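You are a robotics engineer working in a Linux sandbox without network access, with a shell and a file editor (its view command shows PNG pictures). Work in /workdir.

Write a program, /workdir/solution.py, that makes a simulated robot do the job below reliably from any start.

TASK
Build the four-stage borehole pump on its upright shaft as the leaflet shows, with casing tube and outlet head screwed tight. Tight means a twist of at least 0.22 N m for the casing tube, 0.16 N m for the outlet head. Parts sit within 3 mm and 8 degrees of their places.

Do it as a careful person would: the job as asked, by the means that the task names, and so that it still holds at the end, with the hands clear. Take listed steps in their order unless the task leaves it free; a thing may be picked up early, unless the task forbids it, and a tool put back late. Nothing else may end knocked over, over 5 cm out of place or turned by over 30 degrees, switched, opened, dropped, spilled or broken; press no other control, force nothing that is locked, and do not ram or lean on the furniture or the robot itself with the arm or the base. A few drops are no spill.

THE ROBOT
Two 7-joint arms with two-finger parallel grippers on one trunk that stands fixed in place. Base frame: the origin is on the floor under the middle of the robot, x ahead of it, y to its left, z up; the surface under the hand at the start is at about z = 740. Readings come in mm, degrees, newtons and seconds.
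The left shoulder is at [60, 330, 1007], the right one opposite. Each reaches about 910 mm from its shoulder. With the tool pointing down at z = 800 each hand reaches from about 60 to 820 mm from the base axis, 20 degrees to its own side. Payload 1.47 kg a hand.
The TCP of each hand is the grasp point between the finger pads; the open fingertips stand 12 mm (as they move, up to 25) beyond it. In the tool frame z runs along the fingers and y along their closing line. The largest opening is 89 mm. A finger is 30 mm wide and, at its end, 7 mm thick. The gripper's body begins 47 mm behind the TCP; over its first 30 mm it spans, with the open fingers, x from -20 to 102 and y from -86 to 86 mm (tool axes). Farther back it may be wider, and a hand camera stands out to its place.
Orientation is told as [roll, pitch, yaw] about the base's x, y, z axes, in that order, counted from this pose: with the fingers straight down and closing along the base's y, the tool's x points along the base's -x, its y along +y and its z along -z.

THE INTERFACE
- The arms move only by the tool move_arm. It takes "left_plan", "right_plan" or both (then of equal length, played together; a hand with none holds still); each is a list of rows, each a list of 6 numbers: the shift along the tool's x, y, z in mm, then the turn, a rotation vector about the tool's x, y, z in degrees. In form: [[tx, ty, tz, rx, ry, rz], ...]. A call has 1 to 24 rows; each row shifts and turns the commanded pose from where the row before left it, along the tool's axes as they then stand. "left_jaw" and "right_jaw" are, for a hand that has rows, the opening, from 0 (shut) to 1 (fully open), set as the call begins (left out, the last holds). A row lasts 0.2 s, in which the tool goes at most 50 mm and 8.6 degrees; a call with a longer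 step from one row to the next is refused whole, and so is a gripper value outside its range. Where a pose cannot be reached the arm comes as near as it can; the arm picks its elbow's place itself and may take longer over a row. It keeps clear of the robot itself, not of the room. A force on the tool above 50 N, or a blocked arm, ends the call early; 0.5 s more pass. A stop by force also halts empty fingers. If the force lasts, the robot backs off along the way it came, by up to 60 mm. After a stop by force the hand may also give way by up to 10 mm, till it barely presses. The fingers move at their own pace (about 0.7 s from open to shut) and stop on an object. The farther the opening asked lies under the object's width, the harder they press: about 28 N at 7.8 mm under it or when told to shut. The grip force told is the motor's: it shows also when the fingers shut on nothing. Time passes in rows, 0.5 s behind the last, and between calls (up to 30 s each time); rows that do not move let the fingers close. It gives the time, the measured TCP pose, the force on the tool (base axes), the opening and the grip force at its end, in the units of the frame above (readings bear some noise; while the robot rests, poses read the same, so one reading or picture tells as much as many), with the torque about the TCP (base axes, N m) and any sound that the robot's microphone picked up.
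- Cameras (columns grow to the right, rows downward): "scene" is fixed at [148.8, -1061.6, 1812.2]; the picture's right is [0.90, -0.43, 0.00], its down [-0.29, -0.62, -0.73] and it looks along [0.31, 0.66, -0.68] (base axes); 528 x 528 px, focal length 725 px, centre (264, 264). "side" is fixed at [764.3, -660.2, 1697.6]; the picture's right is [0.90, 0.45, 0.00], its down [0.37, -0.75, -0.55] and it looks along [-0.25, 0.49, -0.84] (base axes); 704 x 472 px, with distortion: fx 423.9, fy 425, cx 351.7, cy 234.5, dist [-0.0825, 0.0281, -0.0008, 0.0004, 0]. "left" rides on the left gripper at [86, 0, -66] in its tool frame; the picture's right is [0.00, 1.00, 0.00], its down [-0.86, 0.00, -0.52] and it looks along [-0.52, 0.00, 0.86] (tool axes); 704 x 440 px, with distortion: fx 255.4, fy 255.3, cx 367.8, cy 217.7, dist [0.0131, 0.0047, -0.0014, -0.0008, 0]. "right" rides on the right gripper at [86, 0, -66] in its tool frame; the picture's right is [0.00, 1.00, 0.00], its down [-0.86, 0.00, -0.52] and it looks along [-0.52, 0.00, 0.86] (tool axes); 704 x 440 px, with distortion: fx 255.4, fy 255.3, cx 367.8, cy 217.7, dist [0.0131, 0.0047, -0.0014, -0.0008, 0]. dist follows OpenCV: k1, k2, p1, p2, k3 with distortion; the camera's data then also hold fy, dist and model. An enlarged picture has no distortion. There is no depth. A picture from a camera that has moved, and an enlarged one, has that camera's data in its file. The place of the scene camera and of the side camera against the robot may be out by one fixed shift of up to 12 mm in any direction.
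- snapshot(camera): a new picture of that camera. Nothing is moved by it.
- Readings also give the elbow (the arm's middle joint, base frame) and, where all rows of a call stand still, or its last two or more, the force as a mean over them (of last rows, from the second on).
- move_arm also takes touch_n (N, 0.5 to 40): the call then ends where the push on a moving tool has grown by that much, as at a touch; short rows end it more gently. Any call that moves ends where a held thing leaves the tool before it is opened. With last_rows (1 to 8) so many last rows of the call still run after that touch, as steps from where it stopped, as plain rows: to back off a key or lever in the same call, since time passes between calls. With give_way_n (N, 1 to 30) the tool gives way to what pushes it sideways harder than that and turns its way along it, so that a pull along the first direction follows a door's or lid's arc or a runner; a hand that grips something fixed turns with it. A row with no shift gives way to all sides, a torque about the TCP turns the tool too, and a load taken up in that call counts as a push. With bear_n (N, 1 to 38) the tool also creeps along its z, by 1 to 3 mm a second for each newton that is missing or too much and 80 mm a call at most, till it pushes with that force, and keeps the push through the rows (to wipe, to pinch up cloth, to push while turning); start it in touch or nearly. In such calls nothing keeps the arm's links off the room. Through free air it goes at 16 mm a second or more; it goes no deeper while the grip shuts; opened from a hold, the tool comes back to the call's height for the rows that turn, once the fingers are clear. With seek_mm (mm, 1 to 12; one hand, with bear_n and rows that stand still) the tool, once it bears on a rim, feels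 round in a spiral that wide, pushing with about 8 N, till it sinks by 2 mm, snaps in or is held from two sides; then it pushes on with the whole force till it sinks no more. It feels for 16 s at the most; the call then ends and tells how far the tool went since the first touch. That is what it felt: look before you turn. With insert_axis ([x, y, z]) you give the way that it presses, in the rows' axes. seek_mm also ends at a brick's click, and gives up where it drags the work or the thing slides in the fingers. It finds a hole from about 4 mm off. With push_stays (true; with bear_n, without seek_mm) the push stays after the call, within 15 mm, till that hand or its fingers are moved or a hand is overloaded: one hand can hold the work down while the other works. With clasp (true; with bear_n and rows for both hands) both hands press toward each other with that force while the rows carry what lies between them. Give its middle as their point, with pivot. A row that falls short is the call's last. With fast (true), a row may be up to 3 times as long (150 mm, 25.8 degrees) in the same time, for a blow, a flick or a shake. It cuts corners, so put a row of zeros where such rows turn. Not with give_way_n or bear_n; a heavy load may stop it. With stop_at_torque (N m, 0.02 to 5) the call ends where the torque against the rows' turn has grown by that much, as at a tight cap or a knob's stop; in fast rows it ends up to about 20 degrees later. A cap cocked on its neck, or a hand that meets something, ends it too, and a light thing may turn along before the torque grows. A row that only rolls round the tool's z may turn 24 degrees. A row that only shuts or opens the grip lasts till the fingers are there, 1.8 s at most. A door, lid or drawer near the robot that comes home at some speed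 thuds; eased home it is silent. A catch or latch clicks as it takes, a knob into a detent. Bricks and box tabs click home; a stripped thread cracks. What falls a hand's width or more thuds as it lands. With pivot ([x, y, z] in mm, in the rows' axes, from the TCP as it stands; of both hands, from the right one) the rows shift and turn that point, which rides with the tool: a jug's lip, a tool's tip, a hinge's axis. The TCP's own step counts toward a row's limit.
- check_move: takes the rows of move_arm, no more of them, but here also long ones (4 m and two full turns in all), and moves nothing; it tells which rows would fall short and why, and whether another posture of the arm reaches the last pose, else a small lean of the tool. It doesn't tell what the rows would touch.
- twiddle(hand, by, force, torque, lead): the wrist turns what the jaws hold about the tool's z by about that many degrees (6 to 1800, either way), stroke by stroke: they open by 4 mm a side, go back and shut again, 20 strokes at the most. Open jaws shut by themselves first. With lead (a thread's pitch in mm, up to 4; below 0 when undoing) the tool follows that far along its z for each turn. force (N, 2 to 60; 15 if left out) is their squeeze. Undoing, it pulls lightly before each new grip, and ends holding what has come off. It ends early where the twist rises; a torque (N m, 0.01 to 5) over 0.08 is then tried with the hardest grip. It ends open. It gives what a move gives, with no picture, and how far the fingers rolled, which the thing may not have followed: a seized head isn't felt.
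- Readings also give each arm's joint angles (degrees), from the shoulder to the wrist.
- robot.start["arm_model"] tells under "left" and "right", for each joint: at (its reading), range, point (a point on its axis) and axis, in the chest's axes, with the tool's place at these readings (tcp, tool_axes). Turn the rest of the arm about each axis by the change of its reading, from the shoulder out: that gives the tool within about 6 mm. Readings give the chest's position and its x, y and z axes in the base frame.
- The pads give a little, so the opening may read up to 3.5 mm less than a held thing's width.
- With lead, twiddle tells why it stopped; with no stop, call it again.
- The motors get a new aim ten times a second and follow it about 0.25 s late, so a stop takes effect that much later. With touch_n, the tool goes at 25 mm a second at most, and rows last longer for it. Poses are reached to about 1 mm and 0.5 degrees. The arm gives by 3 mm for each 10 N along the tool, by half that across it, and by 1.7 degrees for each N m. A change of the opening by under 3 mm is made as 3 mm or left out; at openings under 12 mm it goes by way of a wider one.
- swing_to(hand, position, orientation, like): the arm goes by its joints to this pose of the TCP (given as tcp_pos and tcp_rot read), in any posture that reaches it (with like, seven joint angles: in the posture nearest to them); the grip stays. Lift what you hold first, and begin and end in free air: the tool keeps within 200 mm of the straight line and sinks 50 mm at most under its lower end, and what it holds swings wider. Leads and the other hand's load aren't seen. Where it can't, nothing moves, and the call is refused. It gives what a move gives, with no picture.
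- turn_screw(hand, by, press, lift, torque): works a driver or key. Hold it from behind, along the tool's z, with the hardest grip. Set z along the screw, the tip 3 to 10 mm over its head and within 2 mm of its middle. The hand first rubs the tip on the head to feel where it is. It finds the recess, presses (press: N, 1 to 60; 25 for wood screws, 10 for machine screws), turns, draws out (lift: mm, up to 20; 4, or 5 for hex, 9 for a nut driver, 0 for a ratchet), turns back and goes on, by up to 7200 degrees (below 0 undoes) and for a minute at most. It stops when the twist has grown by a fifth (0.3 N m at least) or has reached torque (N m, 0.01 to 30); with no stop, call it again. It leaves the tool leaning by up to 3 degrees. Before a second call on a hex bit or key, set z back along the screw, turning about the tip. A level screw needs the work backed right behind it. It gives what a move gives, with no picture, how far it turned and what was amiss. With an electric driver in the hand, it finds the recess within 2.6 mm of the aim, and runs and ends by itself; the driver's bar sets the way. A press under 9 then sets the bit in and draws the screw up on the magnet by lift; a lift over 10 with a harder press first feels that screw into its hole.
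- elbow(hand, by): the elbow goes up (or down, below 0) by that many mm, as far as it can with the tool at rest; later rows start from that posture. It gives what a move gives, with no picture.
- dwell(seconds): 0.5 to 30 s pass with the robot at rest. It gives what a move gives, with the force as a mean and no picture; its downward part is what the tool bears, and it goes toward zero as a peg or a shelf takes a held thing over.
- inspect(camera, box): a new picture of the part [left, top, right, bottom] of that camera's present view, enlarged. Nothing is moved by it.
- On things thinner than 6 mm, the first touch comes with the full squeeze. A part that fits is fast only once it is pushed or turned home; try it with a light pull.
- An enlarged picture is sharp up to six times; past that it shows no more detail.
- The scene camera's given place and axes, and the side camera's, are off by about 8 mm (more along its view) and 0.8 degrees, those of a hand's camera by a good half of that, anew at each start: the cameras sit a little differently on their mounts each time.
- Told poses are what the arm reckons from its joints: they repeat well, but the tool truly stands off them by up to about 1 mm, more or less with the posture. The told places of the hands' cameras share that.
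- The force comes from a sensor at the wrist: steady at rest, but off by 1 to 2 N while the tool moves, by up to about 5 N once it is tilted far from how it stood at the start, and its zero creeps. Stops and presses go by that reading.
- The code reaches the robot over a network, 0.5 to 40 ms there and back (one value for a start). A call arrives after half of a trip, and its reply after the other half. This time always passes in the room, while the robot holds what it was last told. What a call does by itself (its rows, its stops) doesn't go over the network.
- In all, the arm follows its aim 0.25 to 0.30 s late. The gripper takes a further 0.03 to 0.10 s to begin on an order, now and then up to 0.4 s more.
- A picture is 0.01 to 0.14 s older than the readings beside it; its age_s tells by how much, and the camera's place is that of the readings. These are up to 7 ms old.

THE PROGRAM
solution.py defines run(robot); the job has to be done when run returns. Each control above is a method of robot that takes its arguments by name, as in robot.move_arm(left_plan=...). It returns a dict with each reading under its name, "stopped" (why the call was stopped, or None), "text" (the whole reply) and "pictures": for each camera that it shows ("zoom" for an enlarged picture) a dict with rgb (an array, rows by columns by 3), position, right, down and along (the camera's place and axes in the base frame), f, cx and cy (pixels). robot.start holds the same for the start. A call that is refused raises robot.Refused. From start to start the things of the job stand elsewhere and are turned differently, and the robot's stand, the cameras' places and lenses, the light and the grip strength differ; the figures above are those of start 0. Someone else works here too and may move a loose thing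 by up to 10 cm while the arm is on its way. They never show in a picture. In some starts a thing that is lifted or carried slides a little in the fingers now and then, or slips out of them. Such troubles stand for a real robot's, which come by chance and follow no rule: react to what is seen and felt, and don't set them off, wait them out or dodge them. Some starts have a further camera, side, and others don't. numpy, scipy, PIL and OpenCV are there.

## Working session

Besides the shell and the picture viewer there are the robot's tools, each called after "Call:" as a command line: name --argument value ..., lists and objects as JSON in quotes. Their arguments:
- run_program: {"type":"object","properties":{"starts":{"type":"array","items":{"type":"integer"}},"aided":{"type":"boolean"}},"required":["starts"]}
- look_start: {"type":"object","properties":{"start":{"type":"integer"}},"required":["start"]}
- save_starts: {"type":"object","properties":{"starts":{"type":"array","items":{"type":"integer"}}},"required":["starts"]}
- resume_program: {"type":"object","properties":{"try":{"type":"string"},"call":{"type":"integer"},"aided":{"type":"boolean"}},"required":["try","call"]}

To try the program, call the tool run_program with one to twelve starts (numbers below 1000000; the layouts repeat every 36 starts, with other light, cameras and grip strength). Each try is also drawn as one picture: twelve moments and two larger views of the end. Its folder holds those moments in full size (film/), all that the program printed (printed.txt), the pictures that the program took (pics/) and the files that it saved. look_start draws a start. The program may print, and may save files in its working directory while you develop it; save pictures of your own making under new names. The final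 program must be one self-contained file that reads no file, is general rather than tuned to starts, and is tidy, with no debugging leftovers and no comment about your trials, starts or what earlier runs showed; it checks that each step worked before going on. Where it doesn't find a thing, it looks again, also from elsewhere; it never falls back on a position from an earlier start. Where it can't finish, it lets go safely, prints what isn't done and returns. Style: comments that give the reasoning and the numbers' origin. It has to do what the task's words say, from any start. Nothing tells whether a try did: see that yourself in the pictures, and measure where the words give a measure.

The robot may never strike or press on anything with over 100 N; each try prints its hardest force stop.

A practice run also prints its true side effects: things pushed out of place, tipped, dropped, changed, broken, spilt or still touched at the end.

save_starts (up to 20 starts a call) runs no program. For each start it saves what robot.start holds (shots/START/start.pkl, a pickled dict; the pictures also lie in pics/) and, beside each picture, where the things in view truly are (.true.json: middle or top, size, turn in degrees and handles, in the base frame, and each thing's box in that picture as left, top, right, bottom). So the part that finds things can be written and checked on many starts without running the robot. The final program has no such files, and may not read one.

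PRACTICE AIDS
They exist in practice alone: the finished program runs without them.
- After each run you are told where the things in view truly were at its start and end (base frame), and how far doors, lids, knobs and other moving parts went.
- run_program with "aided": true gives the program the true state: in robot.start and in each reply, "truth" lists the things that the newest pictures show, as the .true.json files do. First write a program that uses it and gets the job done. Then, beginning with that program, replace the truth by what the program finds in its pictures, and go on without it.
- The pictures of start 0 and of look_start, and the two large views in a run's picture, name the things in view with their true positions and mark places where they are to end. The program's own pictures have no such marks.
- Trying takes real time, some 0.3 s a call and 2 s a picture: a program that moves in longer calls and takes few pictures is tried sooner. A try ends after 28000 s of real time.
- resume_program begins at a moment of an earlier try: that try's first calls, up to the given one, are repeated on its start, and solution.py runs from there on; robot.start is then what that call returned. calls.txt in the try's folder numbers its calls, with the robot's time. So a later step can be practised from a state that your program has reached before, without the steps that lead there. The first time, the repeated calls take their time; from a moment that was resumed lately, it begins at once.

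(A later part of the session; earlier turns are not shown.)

```bash
cd /workdir; cat src/30_hand.py src/40_bench.py
```

```text
# -------------------------------------------------------------------- motion

HAND_AT_ZERO = np.diag([-1.0, 1.0, -1.0])     # tool axes at roll = pitch = yaw = 0
CAMERA_ON_TOOL = np.array([86.0, 0.0, -66.0])
CAMERA_LOOK = np.array([-0.5176, 0.0, 0.8556])
STILL = [[0.0] * 6]


class Hand:
    """One arm with its gripper and camera."""

    def __init__(self, robot, name):
        self.robot, self.name = robot, name
        self.side = 1 if name == "left" else -1
        start = robot.start
        self.chain = Chain(start["arm_model"][name], np.array(start["chest position"]), self.side)
        self.mount = np.zeros(6)              # the camera's error on its mount, see calibrate()
        self.wood = np.median(start["pictures"][name]["rgb"], (0, 1))
        self.read(start)
        self.aim = self.tcp, self.tool
        self.camera = start["pictures"][name]

    def read(self, reply):
        def told(key):
            return np.array(reply[f"{self.name}_{key}"], float)
        self.tcp, self.joints = told("tcp_pos"), told("joint angles")
        self.tool = Rotation.from_euler("xyz", told("tcp_rot"), degrees=True).as_matrix() @ HAND_AT_ZERO
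        self.force, self.torque = told("contact_force"), told("ft_torque")
        self.opening = float(told("grip_width"))
        self.stopped = reply["stopped"]
        if self.stopped:
            self.aim = self.tcp, self.tool
        self.reply = reply

    # ---- moves along straight lines

    def rows(self, rows, opening=None, **options):
        if opening is not None:
            options[self.name + "_jaw"] = float(np.clip(opening / FULL_OPENING, 0, 1))
        self.read(self.robot.move_arm(**{self.name + "_plan": rows}, **options))
        note("  rows", self.name, self.reply["t"], len(rows), options, "tcp", self.tcp, "err", self.tcp - self.aim[0], "F", self.force, "T", self.torque, "w", self.opening, (self.stopped or "")[:330], self.reply.get("sound", ""))

    def line(self, tcp, tool=None, step=40.0, **options):
        """Go straight to a pose. Rows count from the commanded pose, so that is kept track of.
        Returns False where the move was stopped."""
        start, axes = self.aim
        tool = axes if tool is None else tool
        spin = turn_of(axes.T @ tool)
        count = int(max(1, np.ceil(np.linalg.norm(tcp - start) / step), np.ceil(np.linalg.norm(spin) / 8)))
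        rows = [[*((axes @ turn(spin * i / count)).T @ (tcp - start) / count).tolist(), *(spin / count).tolist()]
                for i in range(count)]
        self.aim = np.array(tcp, float), tool
        for first in range(0, count, 24):
            self.rows(rows[first:first + 24], **options)
            if self.stopped:
                return False
        return True

    def shift(self, offset, **options):
        return self.line(self.aim[0] + offset, **options)

    def jaws(self, opening):
        self.rows(STILL, opening)

    def rest(self):
        """Stand still for a steady force reading."""
        self.rows(STILL * 2)
        return self.force

    # ---- moves by the joints

    def clearance(self, room, joints, opening=None):
        """For rows of postures: the least gap at the fingers, at the rest of the hand and at the arm."""
        tcp, tool, points, axes = self.chain.forward(np.reshape(joints, (-1, 7)))
        balls = hand_balls(self.opening if opening is None else opening)
        centres = tcp[:, None] + balls[:, :3] @ tool.transpose(0, 2, 1)
        gaps = room.gaps(centres, balls[:, 3])
        body = slice(FINGER_BALLS, None)
        gaps[:, body] = np.minimum(gaps[:, body], centres[:, body, 2] - balls[body, 3] - BENCH)
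        # The forearm lies along joint 5's axis, 343 mm long, and is thickest at the wrist.
        wrist, elbow = points[:, 4], points[:, 3]
        along = axes[:, 4] * np.sign(np.sum(axes[:, 4] * (elbow - wrist), 1, keepdims=True))
        arm = np.stack([wrist + along * far for far in range(0, 350, 57)] + [elbow], 1)
        radii = np.array([62, 58, 52, 48, 48, 48, 48, 65])
        arm_gaps = np.minimum(room.gaps(arm, radii), arm[..., 2] - radii - BENCH)
        return gaps[:, :FINGER_BALLS].min(1), gaps[:, FINGER_BALLS:].min(1), arm_gaps.min(1)

    def line_costs(self, room, stops):
        """The worst cost met on straight lines from here through the stops. Each stop is a pair of
        TCPs and tool axes, with one row for each way that is to be judged."""
        count = len(stops[0][0])
        tcp, tool, joints = np.tile(self.aim[0], (count, 1)), np.tile(self.aim[1], (count, 1, 1)), self.joints
        worst = np.zeros(count)
        for next_tcp, next_tool in stops:
            spin = turn_of(tool.transpose(0, 2, 1) @ next_tool)
            steps = int(max(np.linalg.norm(next_tcp - tcp, axis=1).max() / 60, np.linalg.norm(spin, axis=1).max() / 15) + 1)
            for share in np.arange(1, steps + 1) / steps:
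                joints, reached = self.chain.solve(tcp + share * (next_tcp - tcp), tool @ turn(share * spin), joints)
                worst = np.maximum(worst, posture_cost(joints) + shortage(self.clearance(room, joints)) + 1000 * ~reached)
            tcp, tool = next_tcp, next_tool
        self.foreseen = joints
        return worst + posture_cost(joints)

    def swing(self, tcp, tool, joints):
        angles = Rotation.from_matrix(tool @ HAND_AT_ZERO).as_euler("xyz", degrees=True)
        reply = self.robot.swing_to(hand=self.name, position=tcp.tolist(), orientation=angles.tolist(),
                                    like=joints.tolist())
        self.aim = tcp, tool
        self.read(reply)
        note("  swing", self.name, reply["t"], "tcp", self.tcp, "j", np.round(self.joints), "dj", np.abs(self.joints - joints).max(), "w", self.opening, (self.stopped or "")[:90], reply.get("sound", ""))
        return not self.stopped

    def travel(self, room, tcp, tool, joints=None):
        """Go to a pose by a way that is clear: a swing, with a straight rise before it and a
        straight descent after it where that is needed. Returns False where it was not reached.

        Swings also put the arm back into a chosen posture; in rows alone, elbow and wrist
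        drift until a joint is at its limit."""
        tcp = np.array(tcp, float)
        if joints is None:
            joints, reached = (value[0] for value in self.chain.solve(tcp, tool))
            if not reached:
                return False
        # The way should be 30 mm clear, or no tighter than its ends are.
        wanted = min(30.0, np.min(self.clearance(room, [self.joints, joints])) - 3)
        for height in (0, 950, 1000, 1050, 1100, 1150):
            start, end = (at_height(point, max(point[2], height)) for point in (self.aim[0], tcp))
            first, last = self.chain.solve([start, end], [self.aim[1], tool], [self.joints, joints])[0]
            postures = np.linspace([self.joints, first, last], [first, last, joints], 25).reshape(-1, 7)
            lowest = self.chain.forward(postures)[0][:, 2].min()
            if np.min(self.clearance(room, postures)) < wanted or lowest < min(tcp[2], self.tcp[2]) - 15:
                continue
            if start[2] > self.aim[0][2] and not self.line(start):
                return False
            try:
                return self.swing(end, tool, last) and (end[2] == tcp[2] or self.line(tcp))
            except self.robot.Refused as why:
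                note("  refused", why, start, end)
        note("  no way", tcp)
        return False

    # ---- pictures

    def pixels(self, points):
        """Roughly where the camera now sees these points; the lens distorts little."""
        across = np.array([0.0, 1.0, 0.0])
        axes = self.tool @ np.column_stack([across, np.cross(CAMERA_LOOK, across), CAMERA_LOOK])
        local = (points - self.tcp - self.tool @ CAMERA_ON_TOOL) @ axes - self.mount[:3]
        return local[..., :2] / local[..., 2:] * self.camera["f"] + [self.camera["cx"], self.camera["cy"]]

    def picture(self, box):
        reply = self.robot.inspect(camera=self.name, box=[int(round(edge)) for edge in box])
        return reply["pictures"]["zoom"]

    def wide_picture(self):
        """The middle of the camera's view, down to the fingertips."""
        middle, tips = self.pixels(self.tcp + self.tool @ [FINGER_HALF_WIDTH, 0, finger_reach(self.opening)])
        return self.picture([middle - 220, 0, middle + 220, tips - 6])

    def wide_view(self):
        return View(self.wide_picture(), self.mount, self.wood)

    def close_up(self, point, radius):
        """An enlarged picture that holds a ball of this radius round the point."""
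        size = np.array(self.camera["rgb"].shape[1::-1])
        ray = unit(point - self.tcp - self.tool @ CAMERA_ON_TOOL)
        across = np.array([self.tool[:, 1], unit(np.cross(ray, self.tool[:, 1]))])
        pixels = self.pixels(point + radius * np.vstack([across, -across]))
        # Beyond six times, enlarging shows no more.
        half = size / 2 * np.clip((np.ptp(pixels, axis=0) / size).max(), 1 / 6, 1)
        middle = np.clip((pixels.min(0) + pixels.max(0)) / 2, half, size - half)
        note("  picture", self.name, point, radius)
        return View(self.picture([*(middle - half), *(middle + half)]), self.mount, self.wood)


# ------------------------------------------------------------ the bench's map

SHAFT_TOP, SHAFT_RADIUS = 157.0, 6.0

# Places of the right hand's camera (x, y, z, heading, lean) for the first look round; the left
# hand's are their mirror image. They see every spot twice or more, lie well above all that stands
# on the bench, and differ enough in heading, lean and height to tell the camera's mount.
SURVEY = ((430, -420, 1130, -30, 10), (740, -400, 1120, -20, 16), (560, -300, 1060, 80, 16),
          (720, -150, 1120, 10, 22), (560, -80, 1180, -50, 25), (430, -150, 1130, 20, 16))
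SECOND_SURVEY = ((400, -280, 1080, 10, 16), (600, -470, 1080, -40, 16), (800, -330, 1100, 0, 25),
                 (660, -250, 1060, 40, 16), (680, 0, 1080, 30, 22), (440, 0, 1080, 50, 16))


class Bench:
    """What is known of the things on the bench, kept up to date by looking."""

    def __init__(self, hands):
        self.hands = hands
        self.things = []                      # loose parts
        self.axis = None                      # foot of the pump's axis
        self.stack_top = BASE.height          # of what is built so far
        self.leaflet = None
        self.fixtures = []                    # blocks for the pump's plate and the tray

    def room(self, without=None, pump=True):
        """The obstacles; until the pump is found, all is taken to be as tall as its shaft."""
        if self.axis is None:
            return Room([block((0, 0), SHAFT_TOP, 2000)])
        blocks = list(self.fixtures)
        for thing in self.things:
            if thing is without:
                continue
            if thing.heading is None:
                blocks.append(block(thing.foot, thing.kind.height, thing.kind.radius))
            else:
                blocks.append(block(thing.foot, 2 * TUBE_RADIUS, 0, TUBE_LENGTH, 2 * TUBE_RADIUS, thing.heading))
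        if pump:
            blocks += [block(self.axis, 22, 35), block(self.axis, self.stack_top, 30),
                       block(self.axis, SHAFT_TOP, SHAFT_RADIUS)]
        return Room(blocks, self.leaflet)

    def park(self, hand):
        """Take the hand up and aside, out of the other one's way."""
        place = np.array([380.0, hand.side * 450.0, 1100.0])
        if np.linalg.norm(hand.tcp - place) > 10 and not hand.travel(self.room(), place, attitude(hand.side * 20, 15)):
            raise Stuck(f"the {hand.name} hand cannot be taken aside")

    def make_way_for(self, hand):
        self.park(next(other for other in self.hands if other is not hand))

    def tour(self, hand, places):
        """Pictures from these places of the camera."""
        self.make_way_for(hand)
        hand.jaws(FULL_OPENING)
        pictures = []
        for x, y, z, heading, lean in places:
            tool = attitude(-hand.side * heading, lean)
            if hand.travel(self.room(), np.array([x, -hand.side * y, z]) - tool @ CAMERA_ON_TOOL, tool):
                pictures.append(hand.wide_picture())
        return pictures

    def first_look(self):
        """Calibrate the hands' cameras and map the bench."""
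        views = []
        for hand in self.hands:
            pictures = []
            for places in (SURVEY, SECOND_SURVEY):
                pictures += self.tour(hand, places)
                hand.wood = np.median(np.vstack([picture["rgb"].reshape(-1, 3) for picture in pictures]), 0)
                own = [View(picture, np.zeros(6), hand.wood) for picture in pictures]
                hand.mount, error = calibrate(own)
                note("calibrated", hand.name, hand.mount, error, hand.wood)
                if error < 0.6:
                    break
            else:
                raise Stuck(f"the {hand.name} hand's camera cannot be calibrated")
            views += own
        self.map_all(views)

    def map_all(self, views):
        things = find_round_things(views)
        base = next((thing for thing in things if thing.kind is BASE), None)
        self.axis = base.foot
        self.things = [thing for thing in things if thing.kind is not BASE]
        self.leaflet = find_leaflet(views)
        self.fixtures = find_plate(views, self.axis) + find_trays(views)
        tube = find_lying_tube(views, self.room())
        if tube:
            self.things.append(tube)
        note("map", self.axis, self.leaflet)
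        for t in self.things: note("   ", t.kind.name, t.foot, t.score, t.heading)

    def update(self, view):
        """Bring the map up to date with a view: someone may have moved a part."""
        for found in find_round_things([view], ROUND_KINDS[1:]):
            if np.linalg.norm(found.foot - self.axis) < 50:
                continue
            known = min(self.things, key=lambda thing: np.linalg.norm(thing.foot - found.foot))
            if np.linalg.norm(known.foot - found.foot) < 8 and known.kind is found.kind:
                known.foot = found.foot
            else:
                note("  new", found.kind.name, found.foot, found.score)
```

```bash
cd /workdir; cat src/50_parts.py src/55_stack.py; cat src/exp_tube.py 2>/dev/null || cat exp_tube.py; cat dev.py
```

```text
# ------------------------------------------------------------ planning a grasp

# With the fingers leaning by 44 degrees, the shaft passes in front of the palm, so that a part can
# be carried all the way home, and the hand's camera stands almost straight above the part.
LEAN = 44.0
LEANS = np.array([LEAN, 40, 50, 31, 20, 12, 4])


def grip_pose(kind, foot, heading, lean):
    """Where the hand holds a part that stands at `foot`. It is held by the pads' lowest corners,
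    a few millimetres behind its middle, where the pads' edges have risen by 1.8 mm at most."""
    tool = attitude(heading, lean)
    behind = 1.8 / np.tan(np.radians(np.maximum(lean, 22)))
    corner = foot + kind.low * UP - np.asarray(behind)[..., None] * level(heading)
    return corner - tool @ [-FINGER_HALF_WIDTH, 0, finger_reach(kind.width)], tool


def posture_cost(joints):
    """Grows as the elbow folds up or stretches out, and as the wrist twists or straightens: a
    straight wrist has to spin round for small moves."""
    return ((np.maximum(joints[:, 3] - 140, 0) / 10) ** 2 + (np.maximum(60 - joints[:, 3], 0) / 15) ** 2
            + (joints[:, 4] / 110) ** 4 + (joints[:, 6] / 110) ** 4 + (np.maximum(35 - np.abs(joints[:, 5]), 0) / 8) ** 2)


def shortage(gaps, wanted=(7, 16, 30)):
    """Cost of the gaps at fingers, hand and arm; steep where one is much less than wanted."""
    return sum(30 * (np.maximum(want - gap, 0) / want) ** 2 for gap, want in zip(gaps, wanted))


@dataclass
class Grasp:
    cost: float
    hand: Hand
    heading: float
    lean: float
    opening: float


def plan_grasps(bench, thing, leans):
    """Ways to take the thing with one of these leans, the best first."""
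    kind, room, grasps = thing.kind, bench.room(without=thing), []
    headings, leans = (values.ravel() for values in np.meshgrid(np.arange(-180.0, 180, 7.5), leans))
    for hand in bench.hands:
        tcps, tools = grip_pose(kind, thing.foot, headings, leans)
        joints, reached = hand.chain.solve(tcps, tools)
        raised, also = hand.chain.solve(tcps * [1, 1, 0] + CARRY_HEIGHT * UP, tools, joints)
        strain = np.max([posture_cost(joints + share * (raised - joints)) for share in (0, 0.5, 1)], 0)
        for play in (16, 9):
            gaps = hand.clearance(room, joints, kind.width + play)
            costs = strain + shortage(gaps) + np.abs(leans - LEAN) / 8 + (16 - play) / 3
            grasps += [Grasp(costs[i], hand, headings[i], leans[i], kind.width + play)
                       for i in np.flatnonzero(reached & also & (np.min(gaps, 0) > 0))]
    return sorted(grasps, key=lambda grasp: grasp.cost)


def leans_for(kind, height):
    """The leans at which the hand clears the shaft when it holds this part `height` above the bench."""
    tcp, tool = grip_pose(kind, (BENCH + height) * UP, 0 * LEANS, LEANS)
    balls = hand_balls(kind.width)[FINGER_BALLS:]
    gaps = Room([block((0, 0), SHAFT_TOP, SHAFT_RADIUS)]).gaps(tcp[:, None] + balls[:, :3] @ tool.transpose(0, 2, 1), balls[:, 3])
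    return LEANS[gaps.min(1) > 2]


# ------------------------------------------------------------ stacking the parts

CARRY_HEIGHT = 945.0    # of the TCP: whatever it holds then clears the shaft
BORE_APOTHEM, TIP_APOTHEM = 5.35, 2.65

# The leaflet's steps up to the poppet, with the height of each part's foot above the bench.
STEPS = [(STRAINER, 22.0), (SPACER, 48.0)]
for stage in range(4):
    STEPS += [(CUP, 57.2 + 22 * stage), (IMPELLER, 60.0 + 22 * stage), (DIFFUSER, 69.8 + 22 * stage)]
STEPS += [(SLEEVE, 148.3), (SPIDER, 144.5), (SEAT, 160.3), (POPPET, 164.0)]


class Builder:
    def __init__(self, robot):
        self.hands = [Hand(robot, "right"), Hand(robot, "left")]
        self.bench = Bench(self.hands)

    def take(self, kind, leans):
        bench = self.bench
        plans = [(plan_grasps(bench, thing, leans), thing) for thing in bench.things if thing.kind is kind]
        grasps, thing = min((plan for plan in plans if plan[0]), key=lambda plan: plan[0][0].cost)
        grasp = grasps[0]
        hand = grasp.hand
        note("TAKE", kind.name, thing.foot, hand.name, grasp.heading, grasp.lean, grasp.opening, grasp.cost)
        bench.make_way_for(hand)
        tcp, tool = grip_pose(kind, thing.foot, grasp.heading, grasp.lean)
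        hand.jaws(FULL_OPENING)
        low = hand.chain.solve(tcp, tool)[0]
        assert hand.travel(bench.room(), at_height(tcp, CARRY_HEIGHT), tool, hand.chain.solve(at_height(tcp, CARRY_HEIGHT), tool, low)[0][0])
        bench.update(hand.close_up(thing.foot, 110))
        tcp, tool = grip_pose(kind, thing.foot, grasp.heading, grasp.lean)
        hand.line(tcp + 45 * UP, opening=grasp.opening)
        assert hand.line(tcp, touch_n=5)
        view = hand.close_up(thing.foot + kind.height / 2 * UP, kind.radius + 10)
        foot, score = fit([view], round_outline(kind.rings), thing.foot, (4, 4, 0))
        note("  at grasp", foot - thing.foot, score, fit([view], round_outline(kind.rings), foot, (2, 2, 4)))
        assert score > 0.5
        if np.linalg.norm(foot - thing.foot) > 1:
            hand.line(grip_pose(kind, foot, grasp.heading, grasp.lean)[0])
        hand.jaws(0)
        assert abs(hand.opening - kind.width) < 2
        hand.held = (foot - hand.tcp) @ hand.tool * [1, 0, 1]
        bench.things.remove(thing)
        assert hand.line(at_height(hand.aim[0], CARRY_HEIGHT))
        return grasp

    def look_at_held(self, hand, kind):
        foot = hand.tcp + hand.tool @ hand.held
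        view = hand.close_up(foot + kind.height / 2 * UP, kind.radius + 10)
        seen, score = fit([view], round_outline(kind.rings), foot, (3, 3, 9))
        hand.held = (seen - hand.tcp) @ hand.tool
        note("  held", seen - foot, score, hand.held)
        if kind is IMPELLER:
            (*xyz, flats), score = fit([view], polygon_outline(6, BORE_APOTHEM), (*(seen + 21 * UP), 0), (1, 1, 0, 30))
            note("  bore", np.array(xyz) - seen, flats, score)
            return flats

    def look_at_tip(self, hand):
        tip = self.bench.axis + SHAFT_TOP * UP
        view = hand.close_up(tip, 15)
        (*tip, flats), score = fit([view], polygon_outline(6, TIP_APOTHEM), (*tip, 0), (3, 3, 0, 30))
        note("  tip", hand.name, np.array(tip), flats, score)
        return at_height(tip, BENCH), flats

    def put(self, grasp, kind, height):
        hand, bench = grasp.hand, self.bench
        turns = np.arange(-150.0, 151, 10)
        if kind is IMPELLER:
            turns = wrap(self.flats - self.look_at_held(hand, kind), 60) + np.arange(-120, 121, 60)
        tools = attitude(grasp.heading + turns, grasp.lean + 0 * turns)
        homes = bench.axis + height * UP - tools @ hand.held
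        top = max(SHAFT_TOP, bench.stack_top)
        hovers = homes + (top + 15 - height) * UP - (kind.radius + 12) * level(grasp.heading + turns)
        costs = hand.line_costs(bench.room(pump=False), [(hovers, tools), (homes, tools)]) + np.abs(turns) / 100
        best = costs.argmin()
        heading, tool = grasp.heading + turns[best], tools[best]
        note("  heading", heading, costs.min(), np.round(hand.foreseen[best]))
        assert hand.line(hovers[best], tool)
        bore = self.look_at_held(hand, kind)
        axis, self.flats = self.look_at_tip(hand) if kind not in (POPPET, TUBE, HEAD) else (self.axis, 0)
        self.axis = axis
        if kind is IMPELLER:
            tool = turn(wrap(self.flats - bore, 60) * UP) @ hand.tool
        home = axis + height * UP - tool @ hand.held
        hand.line(home + (top + 6 - height) * UP, tool)
        for z in sorted({top - 3, top - 15, SHAFT_TOP - 10, SHAFT_TOP - 30, height + 15, height + 5, height - 10}, reverse=True):
            if z < height - 10 or z > top:
                continue
            done = hand.line(home + (z - height) * UP, touch_n=6)
            hand.rest()
            note("  down", z, hand.tcp + hand.tool @ hand.held - axis, hand.force)
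            if not done:
                self.look_at_held(hand, kind)
                break
        reached = (hand.tcp + hand.tool @ hand.held - axis)[2]
        note("PUT", kind.name, height, reached, np.round(hand.joints))
        if reached > height + 4:
            hand.close_up(axis + reached * UP, 45)
            raise Stuck(kind.name)
        hand.jaws(kind.width + 8)
        bench.stack_top = max(bench.stack_top, height + kind.height)
        hand.line(at_height(hand.aim[0], CARRY_HEIGHT))
        hand.shift(-8 * level(heading), opening=FULL_OPENING)
        view = hand.close_up(axis + (height + kind.height) * UP, 40)
        seen, score = fit([view], round_outline(kind.rings), axis + height * UP, (3, 3, 4))
        note("  placed", seen - axis, score)
def tube_plans(bench,tube):
    out=[]
    room=bench.room(without=tube)
    spots=np.array([[x,y,BENCH] for x in range(420,720,30) for y in range(-450,-100,30)],float)
    spots=spots[room.gaps(spots+UP,0)>90]
    spot=min(spots,key=lambda s:np.linalg.norm(s-tube.foot))
    for hand in bench.hands:
        for heading in (tube.heading,tube.heading+180):
            for lean,s,d in ((-25,1,45),(-12,1,45),(0,1,35),(30,-1,35),(45,-1,25)):
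                tool=attitude(heading,lean)
                tcp=tube.foot+(TUBE_RADIUS+4)*UP+s*(TUBE_LENGTH/2-d)*level(heading)
                j,ok=hand.chain.solve(tcp,tool)
                if not ok[0]: continue
                c0=(posture_cost(j)+shortage(hand.clearance(room,j,75),(7,16,30)))[0]
                turns=np.arange(-120.,121,20)
                tools=attitude(heading+turns,lean+90*s+0*turns)
                held=(tube.foot+TUBE_RADIUS*UP-s*TUBE_LENGTH/2*level(heading)-tcp)@tool
                ends=spot-tools@held
                keep=hand.aim,hand.joints
                hand.aim,hand.joints=(tcp,tool),j[0]
                n=len(turns)
                c=hand.line_costs(room,[(np.tile(at_height(tcp,950),(n,1)),np.tile(tool,(n,1,1))),(ends+90*UP,tools),(ends,tools)])
                hand.aim,hand.joints=keep
                k=c.argmin()
                out.append((c0+c[k],hand,heading,lean,s,tcp,tool,j[0],ends[k],tools[k],turns[k],spot,hand.foreseen[k]))
    return sorted(out,key=lambda o:o[0])
import glob
for _f in sorted(glob.glob('/workdir/src/[1-8]*.py')): exec(compile(open(_f).read(),_f,'exec'))
import json,time,pickle,os
def pic(f):
    j=json.load(open(f[:-4]+'.json'));j['rgb']=cv2.imread(f)[...,::-1].copy();return j
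def load(f,fix=np.zeros(6),wood=np.array([150.,125,105])):
    return View(pic(f),fix,wood)
class Fake:
    def __init__(s,n=0):
        s.start=pickle.load(open(f'/workdir/shots/{n}/start.pkl','rb'))
def truth(s):
    names={}
    for f in glob.glob(f'/workdir/shots/{s}/pics/*.true.json'):
        for t in json.load(open(f))['things']:
            names[(t['name'],tuple(t['centre']))]=t
    return list(names.values())
np.set_printoptions(precision=2,suppress=True,linewidth=200)
def bench_of(s):
    f=Fake(s);B=Bench([Hand(f,'right'),Hand(f,'left')])
    T,B.axis,B.leaflet,B.fixtures=pickle.load(open(f'/workdir/map{s}.pkl','rb'))
    K={k.name:k for k in ROUND_KINDS+(TUBE,)};B.things=[Thing(K[n],p,1,h) for n,p,h in T];return B
import re
def calib(d):
    o={}
    for l in open(d+'/log.txt'):
        if l.startswith('calibrated'):
            a=re.findall(r'\[.*?\]',l);o[l.split()[1]]=(np.array(eval(a[0])),np.array(eval(a[1])))
    return o
class Counting:
    """counts the calls, so that checkpoints know their number"""
    def __init__(s,robot,n=0): s.r=robot;s.n=n;s.start=robot.start;s.Refused=robot.Refused
    def __getattr__(s,k):
        f=getattr(s.r,k)
        def g(**a):
            o=f(**a);s.n+=1
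            return o
        return g
import io
class _P(pickle.Pickler):
    def persistent_id(s,o):
        if isinstance(o,Counting): return ('robot',)
        if isinstance(o,Kind): return ('kind',o.name)
        if isinstance(o,type) and globals().get(o.__name__) is o and o.__module__ not in ('numpy',): return ('cls',o.__name__)
def checkpoint(b,tag):
    r=b.hands[0].robot
    keep=[h.reply for h in b.hands]
    for h in b.hands: h.reply={'t':h.reply['t']}
    with open(f'ck_{tag}_{r.n}.pkl','wb') as f: _P(f).dump(freeze(b))
    for h,k in zip(b.hands,keep): h.reply=k
    note('CHECKPOINT',tag,r.n)
def freeze(b):
    B=dict(b.bench.__dict__);B.pop('hands');B['things']=[dict(t.__dict__) for t in B['things']]
    return dict(hands=[{k:v for k,v in h.__dict__.items() if k!='chain'} for h in b.hands],chains=[h.chain.__dict__ for h in b.hands],bench=B,b={k:v for k,v in b.__dict__.items() if k not in('hands','bench')})
def restore(robot,path):
    path=glob.glob(path)[0]
    r=Counting(robot,int(path[:-4].split('_')[-1]))
    class U(pickle.Unpickler):
        def persistent_load(s,p):
            if p[0]=='robot': return r
            if p[0]=='kind': return next(k for k in globals().values() if isinstance(k,Kind) and k.name==p[1])
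            return globals()[p[1]]
    d=U(open(path,'rb')).load()
    b=Builder.__new__(Builder);b.__dict__.update(d['b']);b.hands=[]
    for h,c in zip(d['hands'],d['chains']):
        H=Hand.__new__(Hand);H.__dict__.update(h);H.chain=Chain.__new__(Chain);H.chain.__dict__.update(c);b.hands.append(H)
    b.bench=Bench(b.hands);b.bench.__dict__.update(d['bench']);b.bench.things=[Thing(**t) for t in d['bench']['things']]
    return b
```

View /workdir/start0/pics/000_side.png

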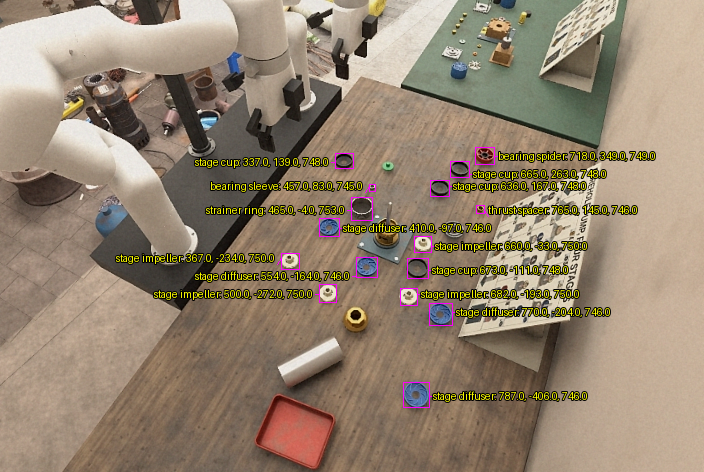

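```bash
cd /workdir; cat solution.py | tail -60; cat lg.sh; cat mont.py; ls shots; cat runs/023_start0/log.txt | cut -c1-260 | head -60
```

```text
exec(open('/workdir/dev.py').read())
def run(robot):
    b=restore(robot,'/workdir/runs/025_start0/ck_22_*')
    hand=b.hands[0]
    hand.shift(-60*UP);hand.rest();T0=hand.torque[2];hand.jaws(0);hand.rest()
    h0=bearing(hand.tool[:,0]);print(T0,hand.torque[2],hand.reply['right_finger_force'])
    for i in range(45):
        hand.rows([[0,0,0,0,0,1.5 if i<14 else 5]])
        print(round(wrap(h0-bearing(hand.tool[:,0])),1),round(T0-hand.torque[2],2),hand.reply.get('sound',''),hand.stopped or '',end='; ')
    hand.jaws(FULL_OPENING)
#!/bin/bash
# compact view of a run's log
grep -v -e picture -e '^  rows' -e '^  swing' -e '^    ' $1/log.txt | cut -c1-${2:-200}
import sys,glob,cv2,numpy as np
# usage: mont.py cols width files...
cols=int(sys.argv[1]);w=int(sys.argv[2]);fs=sys.argv[3:]
ims=[]
for f in fs:
    i=cv2.imread(f);i=cv2.resize(i,(w,int(i.shape[0]*w/i.shape[1])),interpolation=cv2.INTER_AREA)
    cv2.putText(i,f.split('/')[-1][:-4],(3,14),0,.5,(0,255,255),1);ims.append(i)
h=max(i.shape[0] for i in ims)
ims=[np.pad(i,((0,h-i.shape[0]),(0,0),(0,0))) for i in ims]
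while len(ims)%cols: ims.append(ims[0]*0)
cv2.imwrite('/workdir/v/a.png',np.vstack([np.hstack(ims[i:i+cols]) for i in range(0,len(ims),cols)]))
0
1
10
11
12
13
14
15
16
17
18
19
2
3
4
5
6
7
8
9
PLAN 2.98 right 55.3 30 -1 -20.0 [540.0, -420.0, 740.0]
  rows right 592.5 1 {'right_jaw': 1.0} tcp [550.8, -56.2, 949.5] err [-0.07, -0.48, 4.5] F [-0.7, -2.1, -0.4] T [0.23, -0.1, 0.27] w 88.8  
  rows right 593.5 2 {} tcp [550.6, -55.2, 1004.5] err [-0.27, 0.52, 4.5] F [-0.6, -2.1, -0.6] T [0.23, -0.11, 0.27] w 88.8  
  swing right 598.0 tcp [531.1, -475.0, 1000.2] j [1.0, 1.0, -31.0, 115.0, 34.0, 66.0, -99.0] dj 41.88 w 88.8  
  rows right 599.2 3 {} tcp [531.4, -474.7, 900.5] err [0.26, -0.19, 0.5] F [0.5, -1.3, 2.5] T [0.0, 0.19, 0.12] w 88.8  
  picture right [550.49, -446.55, 770.0] 100
tube [-0.49, -0.12, 0.0] 0.07 0.62
  rows right 600.2 2 {'right_jaw': 0.9009009009009009} tcp [531.5, -475.6, 833.3] err [0.36, -1.09, -0.2] F [0.7, -1.1, 2.0] T [-0.01, 0.21, 0.12] w 80.1  
  rows right 603.2 2 {'touch_n': 5} tcp [531.2, -474.1, 773.6] err [0.06, 0.41, 0.1] F [0.5, -1.3, 2.0] T [0.03, 0.19, 0.13] w 80.1  
  picture right [550.49, -446.55, 770.0] 100
tube [0.25, 0.37, 0.0] 0.15 0.5
  rows right 604.3 2 {} tcp [531.1, -474.0, 773.3] err [-0.04, 0.51, -0.2] F [0.5, -1.2, 2.0] T [0.02, 0.19, 0.12] w 80.1  
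  rows right 605.8 1 {'right_jaw': 0.0} tcp [531.0, -473.9, 773.3] err [-0.14, 0.61, -0.2] F [1.2, -1.5, 2.1] T [0.06, 0.14, 0.06] w 59.1  
  rows right 607.5 5 {} tcp [530.3, -474.3, 949.3] err [-0.84, 0.21, -0.7] F [0.7, -1.2, -0.6] T [-0.05, 0.24, 0.13] w 59.1  
  rows right 608.5 2 {} tcp [530.6, -474.3, 949.3] err [-0.54, 0.21, -0.7] F [0.5, -1.2, -0.5] T [-0.05, 0.23, 0.12] w 59.1  
weight [0.0, 0.0, -2.5] [-0.05, 0.23, 0.12] 59.1
  rows right 611.5 12 {} tcp [543.5, -417.9, 934.3] err [0.24, -0.21, 1.3] F [0.9, 0.7, -3.0] T [-0.13, 0.05, 0.01] w 59.1  
  rows right 612.4 2 {} tcp [543.3, -417.9, 932.6] err [0.04, -0.21, -0.4] F [0.7, 0.8, -3.4] T [-0.15, 0.08, 0.03] w 59.1  
j [19.7, 53.4, -27.9, 59.8, -16.3, 117.7, -44.4] [0.2, 2.0, -5.4]
  rows right 613.5 2 {} tcp [542.7, -418.3, 857.4] err [-0.56, -0.61, -0.6] F [0.6, 0.8, -2.9] T [-0.12, 0.02, 0.04] w 59.1  
  rows right 615.1 1 {'touch_n': 6} tcp [543.3, -417.5, 841.3] err [0.0, 0.0, 0.0] F [0.3, 1.0, -3.2] T [-0.15, 0.04, 0.07] w 59.1 stopped in row 1 (right hand): the force on the tool changed by as much as was asked; the commanded pose now lies on the row's li
  rows right 616.1 2 {} tcp [543.4, -417.6, 841.2] err [0.1, -0.1, -0.1] F [0.9, 1.1, -2.2] T [-0.16, 0.03, 0.06] w 59.1  
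stood [0.04, 0.19, -1.7] [0.4, 2.3, -4.2]
  rows right 617.3 1 {'right_jaw': 1.0} tcp [543.4, -417.6, 841.2] err [0.1, -0.1, -0.1] F [0.4, 0.9, -0.7] T [-0.16, 0.05, 0.05] w 88.8  
  rows right 618.5 2 {} tcp [580.2, -391.1, 867.0] err [-5.46, -3.61, -4.39] F [0.8, 0.8, -0.9] T [-0.17, 0.1, 0.02] w 88.8  
  rows right 619.5 4 {} tcp [578.2, -390.8, 899.5] err [-7.46, -3.31, -100.5] F [0.7, 0.7, -0.7] T [-0.15, 0.08, 0.02] w 88.8  
CHECKPOINT 19 535
  swing right 622.8 tcp [540.0, -419.9, 1000.1] j [-26.0, -19.0, 14.0, 150.0, -20.0, 5.0, 28.0] dj 1.2 w 88.8  
  picture right [540.0, -420.0, 840.0] 60
standing (array([ 541.44, -419.11,  742.33]), np.float64(0.9532146541508939))
```

```bash
cd /workdir; for r in 024 025 027; do echo == $r; cut -c1-230 runs/${r}_start0/log.txt | sed 's/the force on the tool changed.*/TOUCH/' | head -60; done; cat runs/027_start0/printed.txt | cut -c1-600 | head; ls runs/027_start0
```

```text
== 024
TAKE casing tube [541.4, -419.1, 740.0] right 37.5 44.0 75 1.61
  rows right 620.4 1 {'right_jaw': 1.0} tcp [578.0, -390.7, 899.3] err [-0.2, 0.1, -0.2] F [0.7, 1.0, -0.7] T [-0.16, 0.08, 0.05] w 88.8  
  rows right 621.4 2 {} tcp [576.5, -390.7, 924.3] err [-1.7, 0.1, -25.7] F [0.4, 0.9, -0.8] T [-0.17, 0.07, 0.06] w 88.8  
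  swing right 624.1 tcp [536.7, -422.8, 1080.0] j [-27.0, -15.0, 1.0, 126.0, 48.0, 57.0, -86.0] dj 2.41 w 88.8  
  picture right [541.4, -419.1, 740.0] 110
  rows right 625.8 5 {'right_jaw': 0.8445945945945946} tcp [536.9, -422.9, 918.6] err [0.22, -0.18, -0.22] F [0.6, -1.8, 2.7] T [0.01, 0.31, 0.24] w 74.7  
  rows right 628.2 2 {'touch_n': 5} tcp [536.6, -422.8, 873.8] err [-0.08, -0.08, -0.02] F [0.7, -1.6, 2.4] T [0.01, 0.31, 0.24] w 74.7  
  picture right [541.4, -419.1, 810.0] 39.5
  at grasp [-0.54, 0.0, 0.0] 0.6 (array([ 541.  , -419.05,  739.01]), np.float64(0.6818989194045204))
  rows right 629.8 1 {'right_jaw': 0.0} tcp [536.5, -422.5, 874.0] err [-0.18, 0.22, 0.18] F [0.6, -1.2, 2.6] T [-0.01, 0.3, 0.24] w 59.7  
  rows right 631.5 6 {} tcp [536.9, -423.2, 1079.3] err [0.22, -0.48, -0.7] F [0.8, -1.6, -0.3] T [0.0, 0.31, 0.23] w 59.7  
  heading -22.5 1.76 [-67.0, -65.0, 93.0, 120.0, 46.0, 35.0, 33.0]
  rows right 635.1 10 {} tcp [522.3, -41.6, 1076.8] err [0.25, -0.43, 0.8] F [-0.9, -1.9, -3.3] T [0.19, -0.15, 0.25] w 59.7  
  picture right [527.97, -43.58, 1012.82] 39.5
  held [-0.3, 0.48, -1.0] 0.64 [-90.13, -0.33, 100.63]
  rows right 636.2 2 {} tcp [561.7, -57.9, 1068.2] err [0.82, 0.11, 0.2] F [-1.1, -1.4, -3.2] T [0.15, -0.15, 0.23] w 59.7  
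  rows right 637.9 1 {'touch_n': 6} tcp [561.3, -57.5, 1058.8] err [0.42, 0.51, -0.2] F [-0.7, -2.0, -3.1] T [0.2, -0.11, 0.25] w 59.7  
  rows right 638.9 2 {} tcp [561.4, -57.6, 1058.9] err [0.52, 0.41, -0.1] F [-0.9, -2.0, -3.1] T [0.2, -0.12, 0.26] w 59.7  
  down 184.0 [0.58, 0.56, 183.9] [-0.9, -2.0, -3.1]
  rows right 639.9 1 {'touch_n': 6} tcp [560.9, -57.5, 1046.7] err [0.02, 0.51, -0.3] F [-0.9, -1.9, -3.2] T [0.19, -0.14, 0.26] w 59.7  
  rows right 640.9 2 {} tcp [561.1, -57.6, 1046.9] err [0.22, 0.41, -0.1] F [-0.8, -2.0, -3.1] T [0.2, -0.11, 0.26] w 59.7  
  down 172.0 [0.28, 0.56, 171.9] [-0.8, -2.0, -3.1]
  rows right 642.4 1 {'touch_n': 6} tcp [561.3, -57.7, 1021.7] err [0.42, 0.31, -0.3] F [-0.8, -1.8, -3.5] T [0.17, -0.16, 0.24] w 59.7  
  rows right 643.4 2 {} tcp [561.3, -57.8, 1022.0] err [0.42, 0.21, 0.0] F [-0.8, -1.9, -3.2] T [0.19, -0.13, 0.25] w 59.7  
  down 147.0 [0.48, 0.36, 147.0] [-0.8, -1.9, -3.2]
  rows right 644.8 1 {'touch_n': 6} tcp [561.7, -57.8, 1001.8] err [0.82, 0.21, -0.2] F [-0.8, -2.2, -2.9] T [0.22, -0.11, 0.27] w 59.7  
  rows right 645.7 2 {} tcp [561.7, -57.8, 1002.0] err [0.82, 0.21, 0.0] F [-0.8, -1.9, -3.0] T [0.2, -0.11, 0.25] w 59.7  
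  down 127.0 [0.88, 0.36, 127.0] [-0.8, -1.9, -3.0]
  rows right 648.5 2 {'touch_n': 6} tcp [561.4, -58.1, 947.9] err [0.52, -0.09, -0.1] F [-0.9, -1.8, -3.3] T [0.18, -0.15, 0.25] w 59.7  
  rows right 649.4 2 {} tcp [561.3, -57.9, 947.7] err [0.42, 0.11, -0.3] F [-0.8, -2.0, -3.2] T [0.21, -0.13, 0.26] w 59.7  
  down 73 [0.42, 0.1, 72.7] [-0.8, -2.0, -3.2]
  rows right 650.4 1 {'touch_n': 6} tcp [561.0, -57.4, 938.1] err [0.12, 0.61, 0.1] F [-0.9, -2.0, -3.0] T [0.1, -0.03, 0.21] w 59.7  
  rows right 651.4 2 {} tcp [561.0, -57.5, 938.3] err [0.12, 0.51, 0.3] F [-0.8, -1.9, -3.1] T [0.19, -0.12, 0.25] w 59.7  
  down 63 [0.18, 0.66, 63.3] [-0.8, -1.9, -3.1]
  rows right 652.7 1 {'touch_n': 6} tcp [561.0, -58.7, 926.7] err [0.0, 0.0, 0.0] F [-1.2, -1.9, -3.3] T [0.2, -0.16, 0.24] w 59.7 stopped in row 1 (right hand): TOUCH
  rows right 653.7 2 {} tcp [561.0, -58.6, 926.7] err [0.0, 0.1, 0.0] F [-0.6, -4.3, -3.7] T [0.22, -0.16, 0.27] w 59.7  
  down 48 [0.4, -0.54, 51.71] [-0.6, -4.3, -3.7]
  picture right [566.08, -60.18, 861.71] 39.5
  held [-0.19, 0.26, -0.11] 0.49 [-90.41, -0.5, 100.52]
PUT casing tube 58 51.6 [-67.0, -63.0, 95.0, 121.0, 43.0, 32.0, 36.0]
  rows right 654.8 1 {'right_jaw': 0.7545045045045046} tcp [561.6, -57.4, 926.6] err [0.6, 1.3, -0.1] F [-0.8, -2.0, -0.6] T [0.2, -0.14, 0.27] w 67.2  
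  rows right 656.3 4 {} tcp [561.8, -58.0, 1080.0] err [0.8, 0.7, 0.0] F [-0.6, -2.1, -0.8] T [0.2, -0.13, 0.26] w 67.2  
  rows right 657.0 1 {'right_jaw': 1.0} tcp [554.3, -54.9, 1079.9] err [0.69, 0.74, -0.1] F [-0.8, -1.9, -0.8] T [0.18, -0.16, 0.25] w 88.8  
  picture right [565.69, -59.64, 938.0] 40
  placed [-0.19, -0.19, 53.7] 0.73
CHECKPOINT 20 566
== 025
[28.1, 22.04, 0.02, 96.08, -0.02, 61.88, -1.87] 30.0
  swing right 660.4 tcp [566.1, -59.9, 978.3] j [27.0, 20.0, 1.0, 89.0, -0.0, 71.0, -2.0] dj 0.88 w 88.8  
  picture right [565.69, -59.64, 931.0] 45
top (array([566.91, -58.72, 791.  ]), np.float64(0.9338908754783665)) [565.69, -59.64, 740.0]
  rows right 663.5 2 {'touch_n': 5} tcp [565.4, -59.5, 919.0] err [-0.29, 0.14, 0.0] F [0.0, -0.6, -0.1] T [0.07, 0.0, 0.01] w 88.8  
  rows right 664.5 2 {} tcp [565.5, -59.4, 919.4] err [-0.19, 0.24, 0.4] F [-0.1, -0.6, -0.1] T [0.07, -0.02, 0.02] w 88.8  
CHECKPOINT 21 570
  picture right [565.69, -59.64, 931.0] 45
top (array([563.76, -61.42, 787.48]), np.float64(0.8116133626899567))
  picture right [565.69, -59.64, 931.0] 45
top (array([567.72, -58.09, 786.56]), np.float64(0.7535070957719455))
  rows right 750.0 1 {'right_jaw': 1.0} tcp [565.5, -59.8, 915.7] err [0.1, 0.0, 0.0] F [-0.1, -0.6, -0.2] T [0.08, -0.01, 0.01] w 88.8  
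  rows right 751.0 2 {} tcp [564.8, -59.8, 975.4] err [-0.6, 0.0, -0.3] F [-0.2, -0.8, -0.5] T [0.1, -0.01, 0.01] w 88.8  
CHECKPOINT 22 576
== 027
  swing right 753.9 tcp [595.1, -308.9, 945.0] j [-13.0, 7.0, 2.0, 122.0, 57.0, 51.0, -109.0] dj 1.68 w 88.8  
  picture right [594.77, -308.84, 770.0] 40
(array([ 594.51, -309.06,  740.  ]), np.float64(0.9154308009653128))
12 [594.32, -308.91, 783.3, -21.11] 0.93
12.6 [594.55, -309.16, 783.3, -21.67] 0.94
19.5 [594.52, -309.01, 783.3, -20.83] 0.96
TAKE outlet head [594.77, -308.84, 740.0] right -65.83 44.0 58 1.94
  rows right 755.0 1 {'right_jaw': 1.0} tcp [595.2, -308.7, 945.0] err [0.43, 0.14, 0.0] F [1.2, -1.0, 3.4] T [-0.22, 0.35, 0.22] w 88.8  
  rows right 756.0 2 {} tcp [594.0, -309.6, 1000.2] err [-0.77, -0.76, 0.2] F [1.5, -0.9, 3.2] T [-0.2, 0.37, 0.24] w 88.8  
  swing right 760.8 tcp [591.3, -301.7, 1010.5] j [26.0, 6.0, -7.0, 111.0, -48.0, 67.0, 106.0] dj 6.39 w 88.8  
  picture right [594.77, -308.84, 740.0] 110
  rows right 762.7 5 {'right_jaw': 0.6531531531531531} tcp [591.7, -301.7, 839.8] err [0.12, -0.12, 0.2] F [-0.6, -0.7, -2.0] T [-0.09, -0.18, 0.13] w 57.9  
  rows right 765.1 2 {'touch_n': 5} tcp [591.5, -301.6, 794.7] err [-0.08, -0.02, 0.1] F [-1.1, -1.1, -1.7] T [-0.04, -0.21, 0.17] w 57.9  
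  picture right [594.71, -308.58, 761.75] 40
  at grasp [0.3, -0.4, 0.0] 0.82 (array([ 594.96, -308.9 ,  739.31]), np.float64(0.8148066001268408))
  rows right 766.7 1 {'right_jaw': 0.0} tcp [591.4, -301.7, 794.6] err [-0.18, -0.12, -0.0] F [-1.0, -0.7, -1.8] T [-0.09, -0.14, 0.16] w 42.0  
  rows right 768.4 6 {} tcp [591.1, -302.0, 1009.0] err [-0.48, -0.42, -1.0] F [-0.9, -1.2, -5.8] T [-0.04, -0.2, 0.16] w 42.0  
  heading -15.83 2.03 [40.0, 5.0, -2.0, 121.0, -58.0, 41.0, 95.0]
  rows right 770.6 7 {} tcp [517.4, -45.9, 996.0] err [0.02, -0.38, -0.61] F [-0.2, -2.1, -4.2] T [0.22, -0.06, 0.25] w 42.0  
  picture right [525.07, -48.25, 963.14] 40
  held [0.85, 0.85, -0.33] 0.69 [-31.98, -1.05, 45.5]
  rows right 771.7 2 {} tcp [557.3, -58.6, 988.0] err [0.18, -0.29, 0.05] F [-0.6, -1.5, -3.6] T [0.19, -0.02, 0.22] w 42.0  
  rows right 772.6 1 {'touch_n': 6} tcp [556.6, -57.8, 978.6] err [-0.52, 0.51, -0.35] F [-0.6, -1.9, -3.9] T [0.22, -0.03, 0.26] w 42.0  
  rows right 773.6 2 {} tcp [557.0, -58.0, 978.7] err [-0.12, 0.31, -0.25] F [-0.7, -2.0, -3.9] T [0.23, -0.04, 0.27] w 42.0  
  down 184 [-0.15, 0.21, 183.75] [-0.7, -2.0, -3.9]
  rows right 774.7 1 {'touch_n': 6} tcp [556.9, -57.8, 973.8] err [0.0, 0.0, 0.0] F [-1.1, -2.0, -3.1] T [0.27, -0.08, 0.26] w 42.0 stopped in row 1 (right hand): TOUCH
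  rows right 775.6 2 {} tcp [556.9, -57.8, 973.8] err [0.0, 0.0, 0.0] F [-1.3, -1.7, -3.8] T [0.27, -0.07, 0.23] w 42.0  
  down 172 [-0.23, 0.47, 178.85] [-1.3, -1.7, -3.8]
  picture right [565.46, -59.17, 940.6] 40
  held [0.22, -0.41, -0.44] 0.71 [-32.05, -0.73, 46.05]
PUT outlet head 179 178.41 [38.0, 5.0, -0.0, 121.0, -59.0, 41.0, 96.0]
  rows right 776.7 1 {'right_jaw': 0.5630630630630631} tcp [557.0, -57.6, 974.2] err [0.1, 0.2, 0.4] F [-0.8, -1.7, -0.2] T [0.19, -0.1, 0.25] w 50.4  
  rows right 777.5 1 {} tcp [556.8, -58.6, 1009.4] err [-0.1, -0.8, -0.6] F [-0.7, -1.8, -0.2] T [0.2, -0.07, 0.24] w 50.4  
  rows right 778.8 1 {'right_jaw': 1.0} tcp [549.8, -56.5, 1009.8] err [0.6, -0.88, -0.2] F [-0.6, -1.8, -0.1] T [0.2, -0.06, 0.24] w 88.8  
  picture right [565.69, -59.64, 962.5] 40
  placed [-0.41, 0.07, 178.26] 0.83
CHECKPOINT 23 599
[28.1, 19.92, 0.02, 90.49, -0.01, 69.59, -1.88] 30.0
  rows right 779.8 1 {} tcp [549.2, -55.4, 1049.5] err [-0.0, 0.22, -0.5] F [-0.6, -1.9, -0.2] T [0.21, -0.07, 0.25] w 88.8  
  swing right 782.2 tcp [565.1, -59.5, 1049.8] j [25.0, 20.0, 4.0, 78.0, -1.0, 82.0, -1.0] dj 4.18 w 88.8  
  rows right 783.1 1 {} tcp [565.5, -59.8, 1031.2] err [-0.19, -0.16, 0.2] F [0.0, -0.3, -0.1] T [0.05, 0.0, 0.02] w 88.8  
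  picture right [565.69, -59.64, 950.0] 45
top (array([565.94, -59.24, 918.56]), np.float64(0.7099607623239065)) [565.69, -59.64, 740.0]
  rows right 786.2 2 {'touch_n': 5, 'right_jaw': 0.6756756756756757} tcp [565.9, -59.2, 971.2] err [0.21, 0.44, 0.2] F [-0.1, -0.2, 0.3] T [0.03, -0.01, 0.02] w 60.0  
  rows right 787.2 2 {} tcp [565.9, -59.2, 971.5] err [0.21, 0.44, 0.5] F [-0.1, -0.4, 0.3] T [0.05, -0.02, 0.02] w 60.0  
CHECKPOINT 24 605
  picture right [565.69, -59.64, 950.0] 45
top (array([565.83, -59.5 , 915.22]), np.float64(0.6897586846849821))
  picture right [565.69, -59.64, 950.0] 45
top (array([565.72, -59.2 , 913.89]), np.float64(0.6850582563900387))
  rows right 875.2 1 {'right_jaw': 1.0} tcp [564.7, -60.1, 968.2] err [0.1, 0.0, 0.0] F [-0.3, -0.3, 0.1] T [0.05, -0.04, 0.02] w 88.8  
  rows right 876.2 2 {} tcp [564.1, -60.2, 1028.4] err [-0.5, -0.1, 0.2] F [-0.3, -0.4, -0.2] T [0.05, -0.05, 0.01] w 88.8  
CHECKPOINT 25 611
  rows right 877.0 1 {} tcp [564.6, -60.6, 1048.9] err [0.0, -0.5, -1.1] F [0.1, -0.7, -0.5] T [0.08, 0.02, 0.02] w 88.8  
  swing right 880.3 tcp [505.0, -210.1, 1050.0] j [-14.0, -8.0, -0.0, 139.0, 86.0, 79.0, -130.0] dj 5.08 w 88.8  
  rows right 881.6 4 {} tcp [505.6, -209.8, 900.1] err [-0.09, -0.16, 0.1] F [2.8, -1.2, 6.5] T [-0.93, 0.44, 0.56] w 88.8  
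  picture right [565.69, -59.64, 850.0] 130
  swing right 885.5 tcp [379.6, -450.4, 1100.4] j [-20.0, -39.0, -0.0, 133.0, 0.0, 71.0, -1.0] dj 0.21 w 88.8  
['t: 838.2', 'right_tcp_pos: [565.0, -60.1, 969.8]', 'right_tcp_rot: [0.2, 0.3, -150.4]', 'right_contact_force: [-0.1, -0.3, 0.1]', 'right_mean force: [0.01, -0.4, 0.1]', 'right_ft_torque: [0.04, -0.02, 0.01]', 'right_grip_width: 63.3', 'right_finger_force: 0.1', 'right_joint angles: [20.9, 19.8, 8.7, 91.2, -3.3, 69.0, 0.7]', 'right_elbow: [196.1, -270.1, 1265.0]', 'fingers rolled: 720.0', 'strokes: 6'] None
['t: 874.1', 'right_tcp_pos: [564.6, -60.1, 968.2]', 'right_tcp_rot: [0.2, 0.6, -147.0]', 'right_contact_force: [-0.1, -0.4, 0.1]', 'right_mean force: [-0.25, -0.43, 0.09]', 'right_ft_torque: [0.06, -0.02, 0.02]', 'right_grip_width: 63.3', 'right_finger_force: 0.0', 'right_joint angles: [19.0, 19.6, 11.0, 91.9, -4.1, 68.3, -2.2]', 'right_elbow: [196.0, -273.1, 1266.1]', 'fingers rolled: 343.0', 'strokes: 5', 'stopped: the twist at the wrist rose to the torque asked for'] the twist at the wrist rose to the torque asked for
calls.txt
ck_23_599.pkl
ck_24_605.pkl
ck_25_611.pkl
film
film.png
log.txt
pics
printed.txt
solution.py
```

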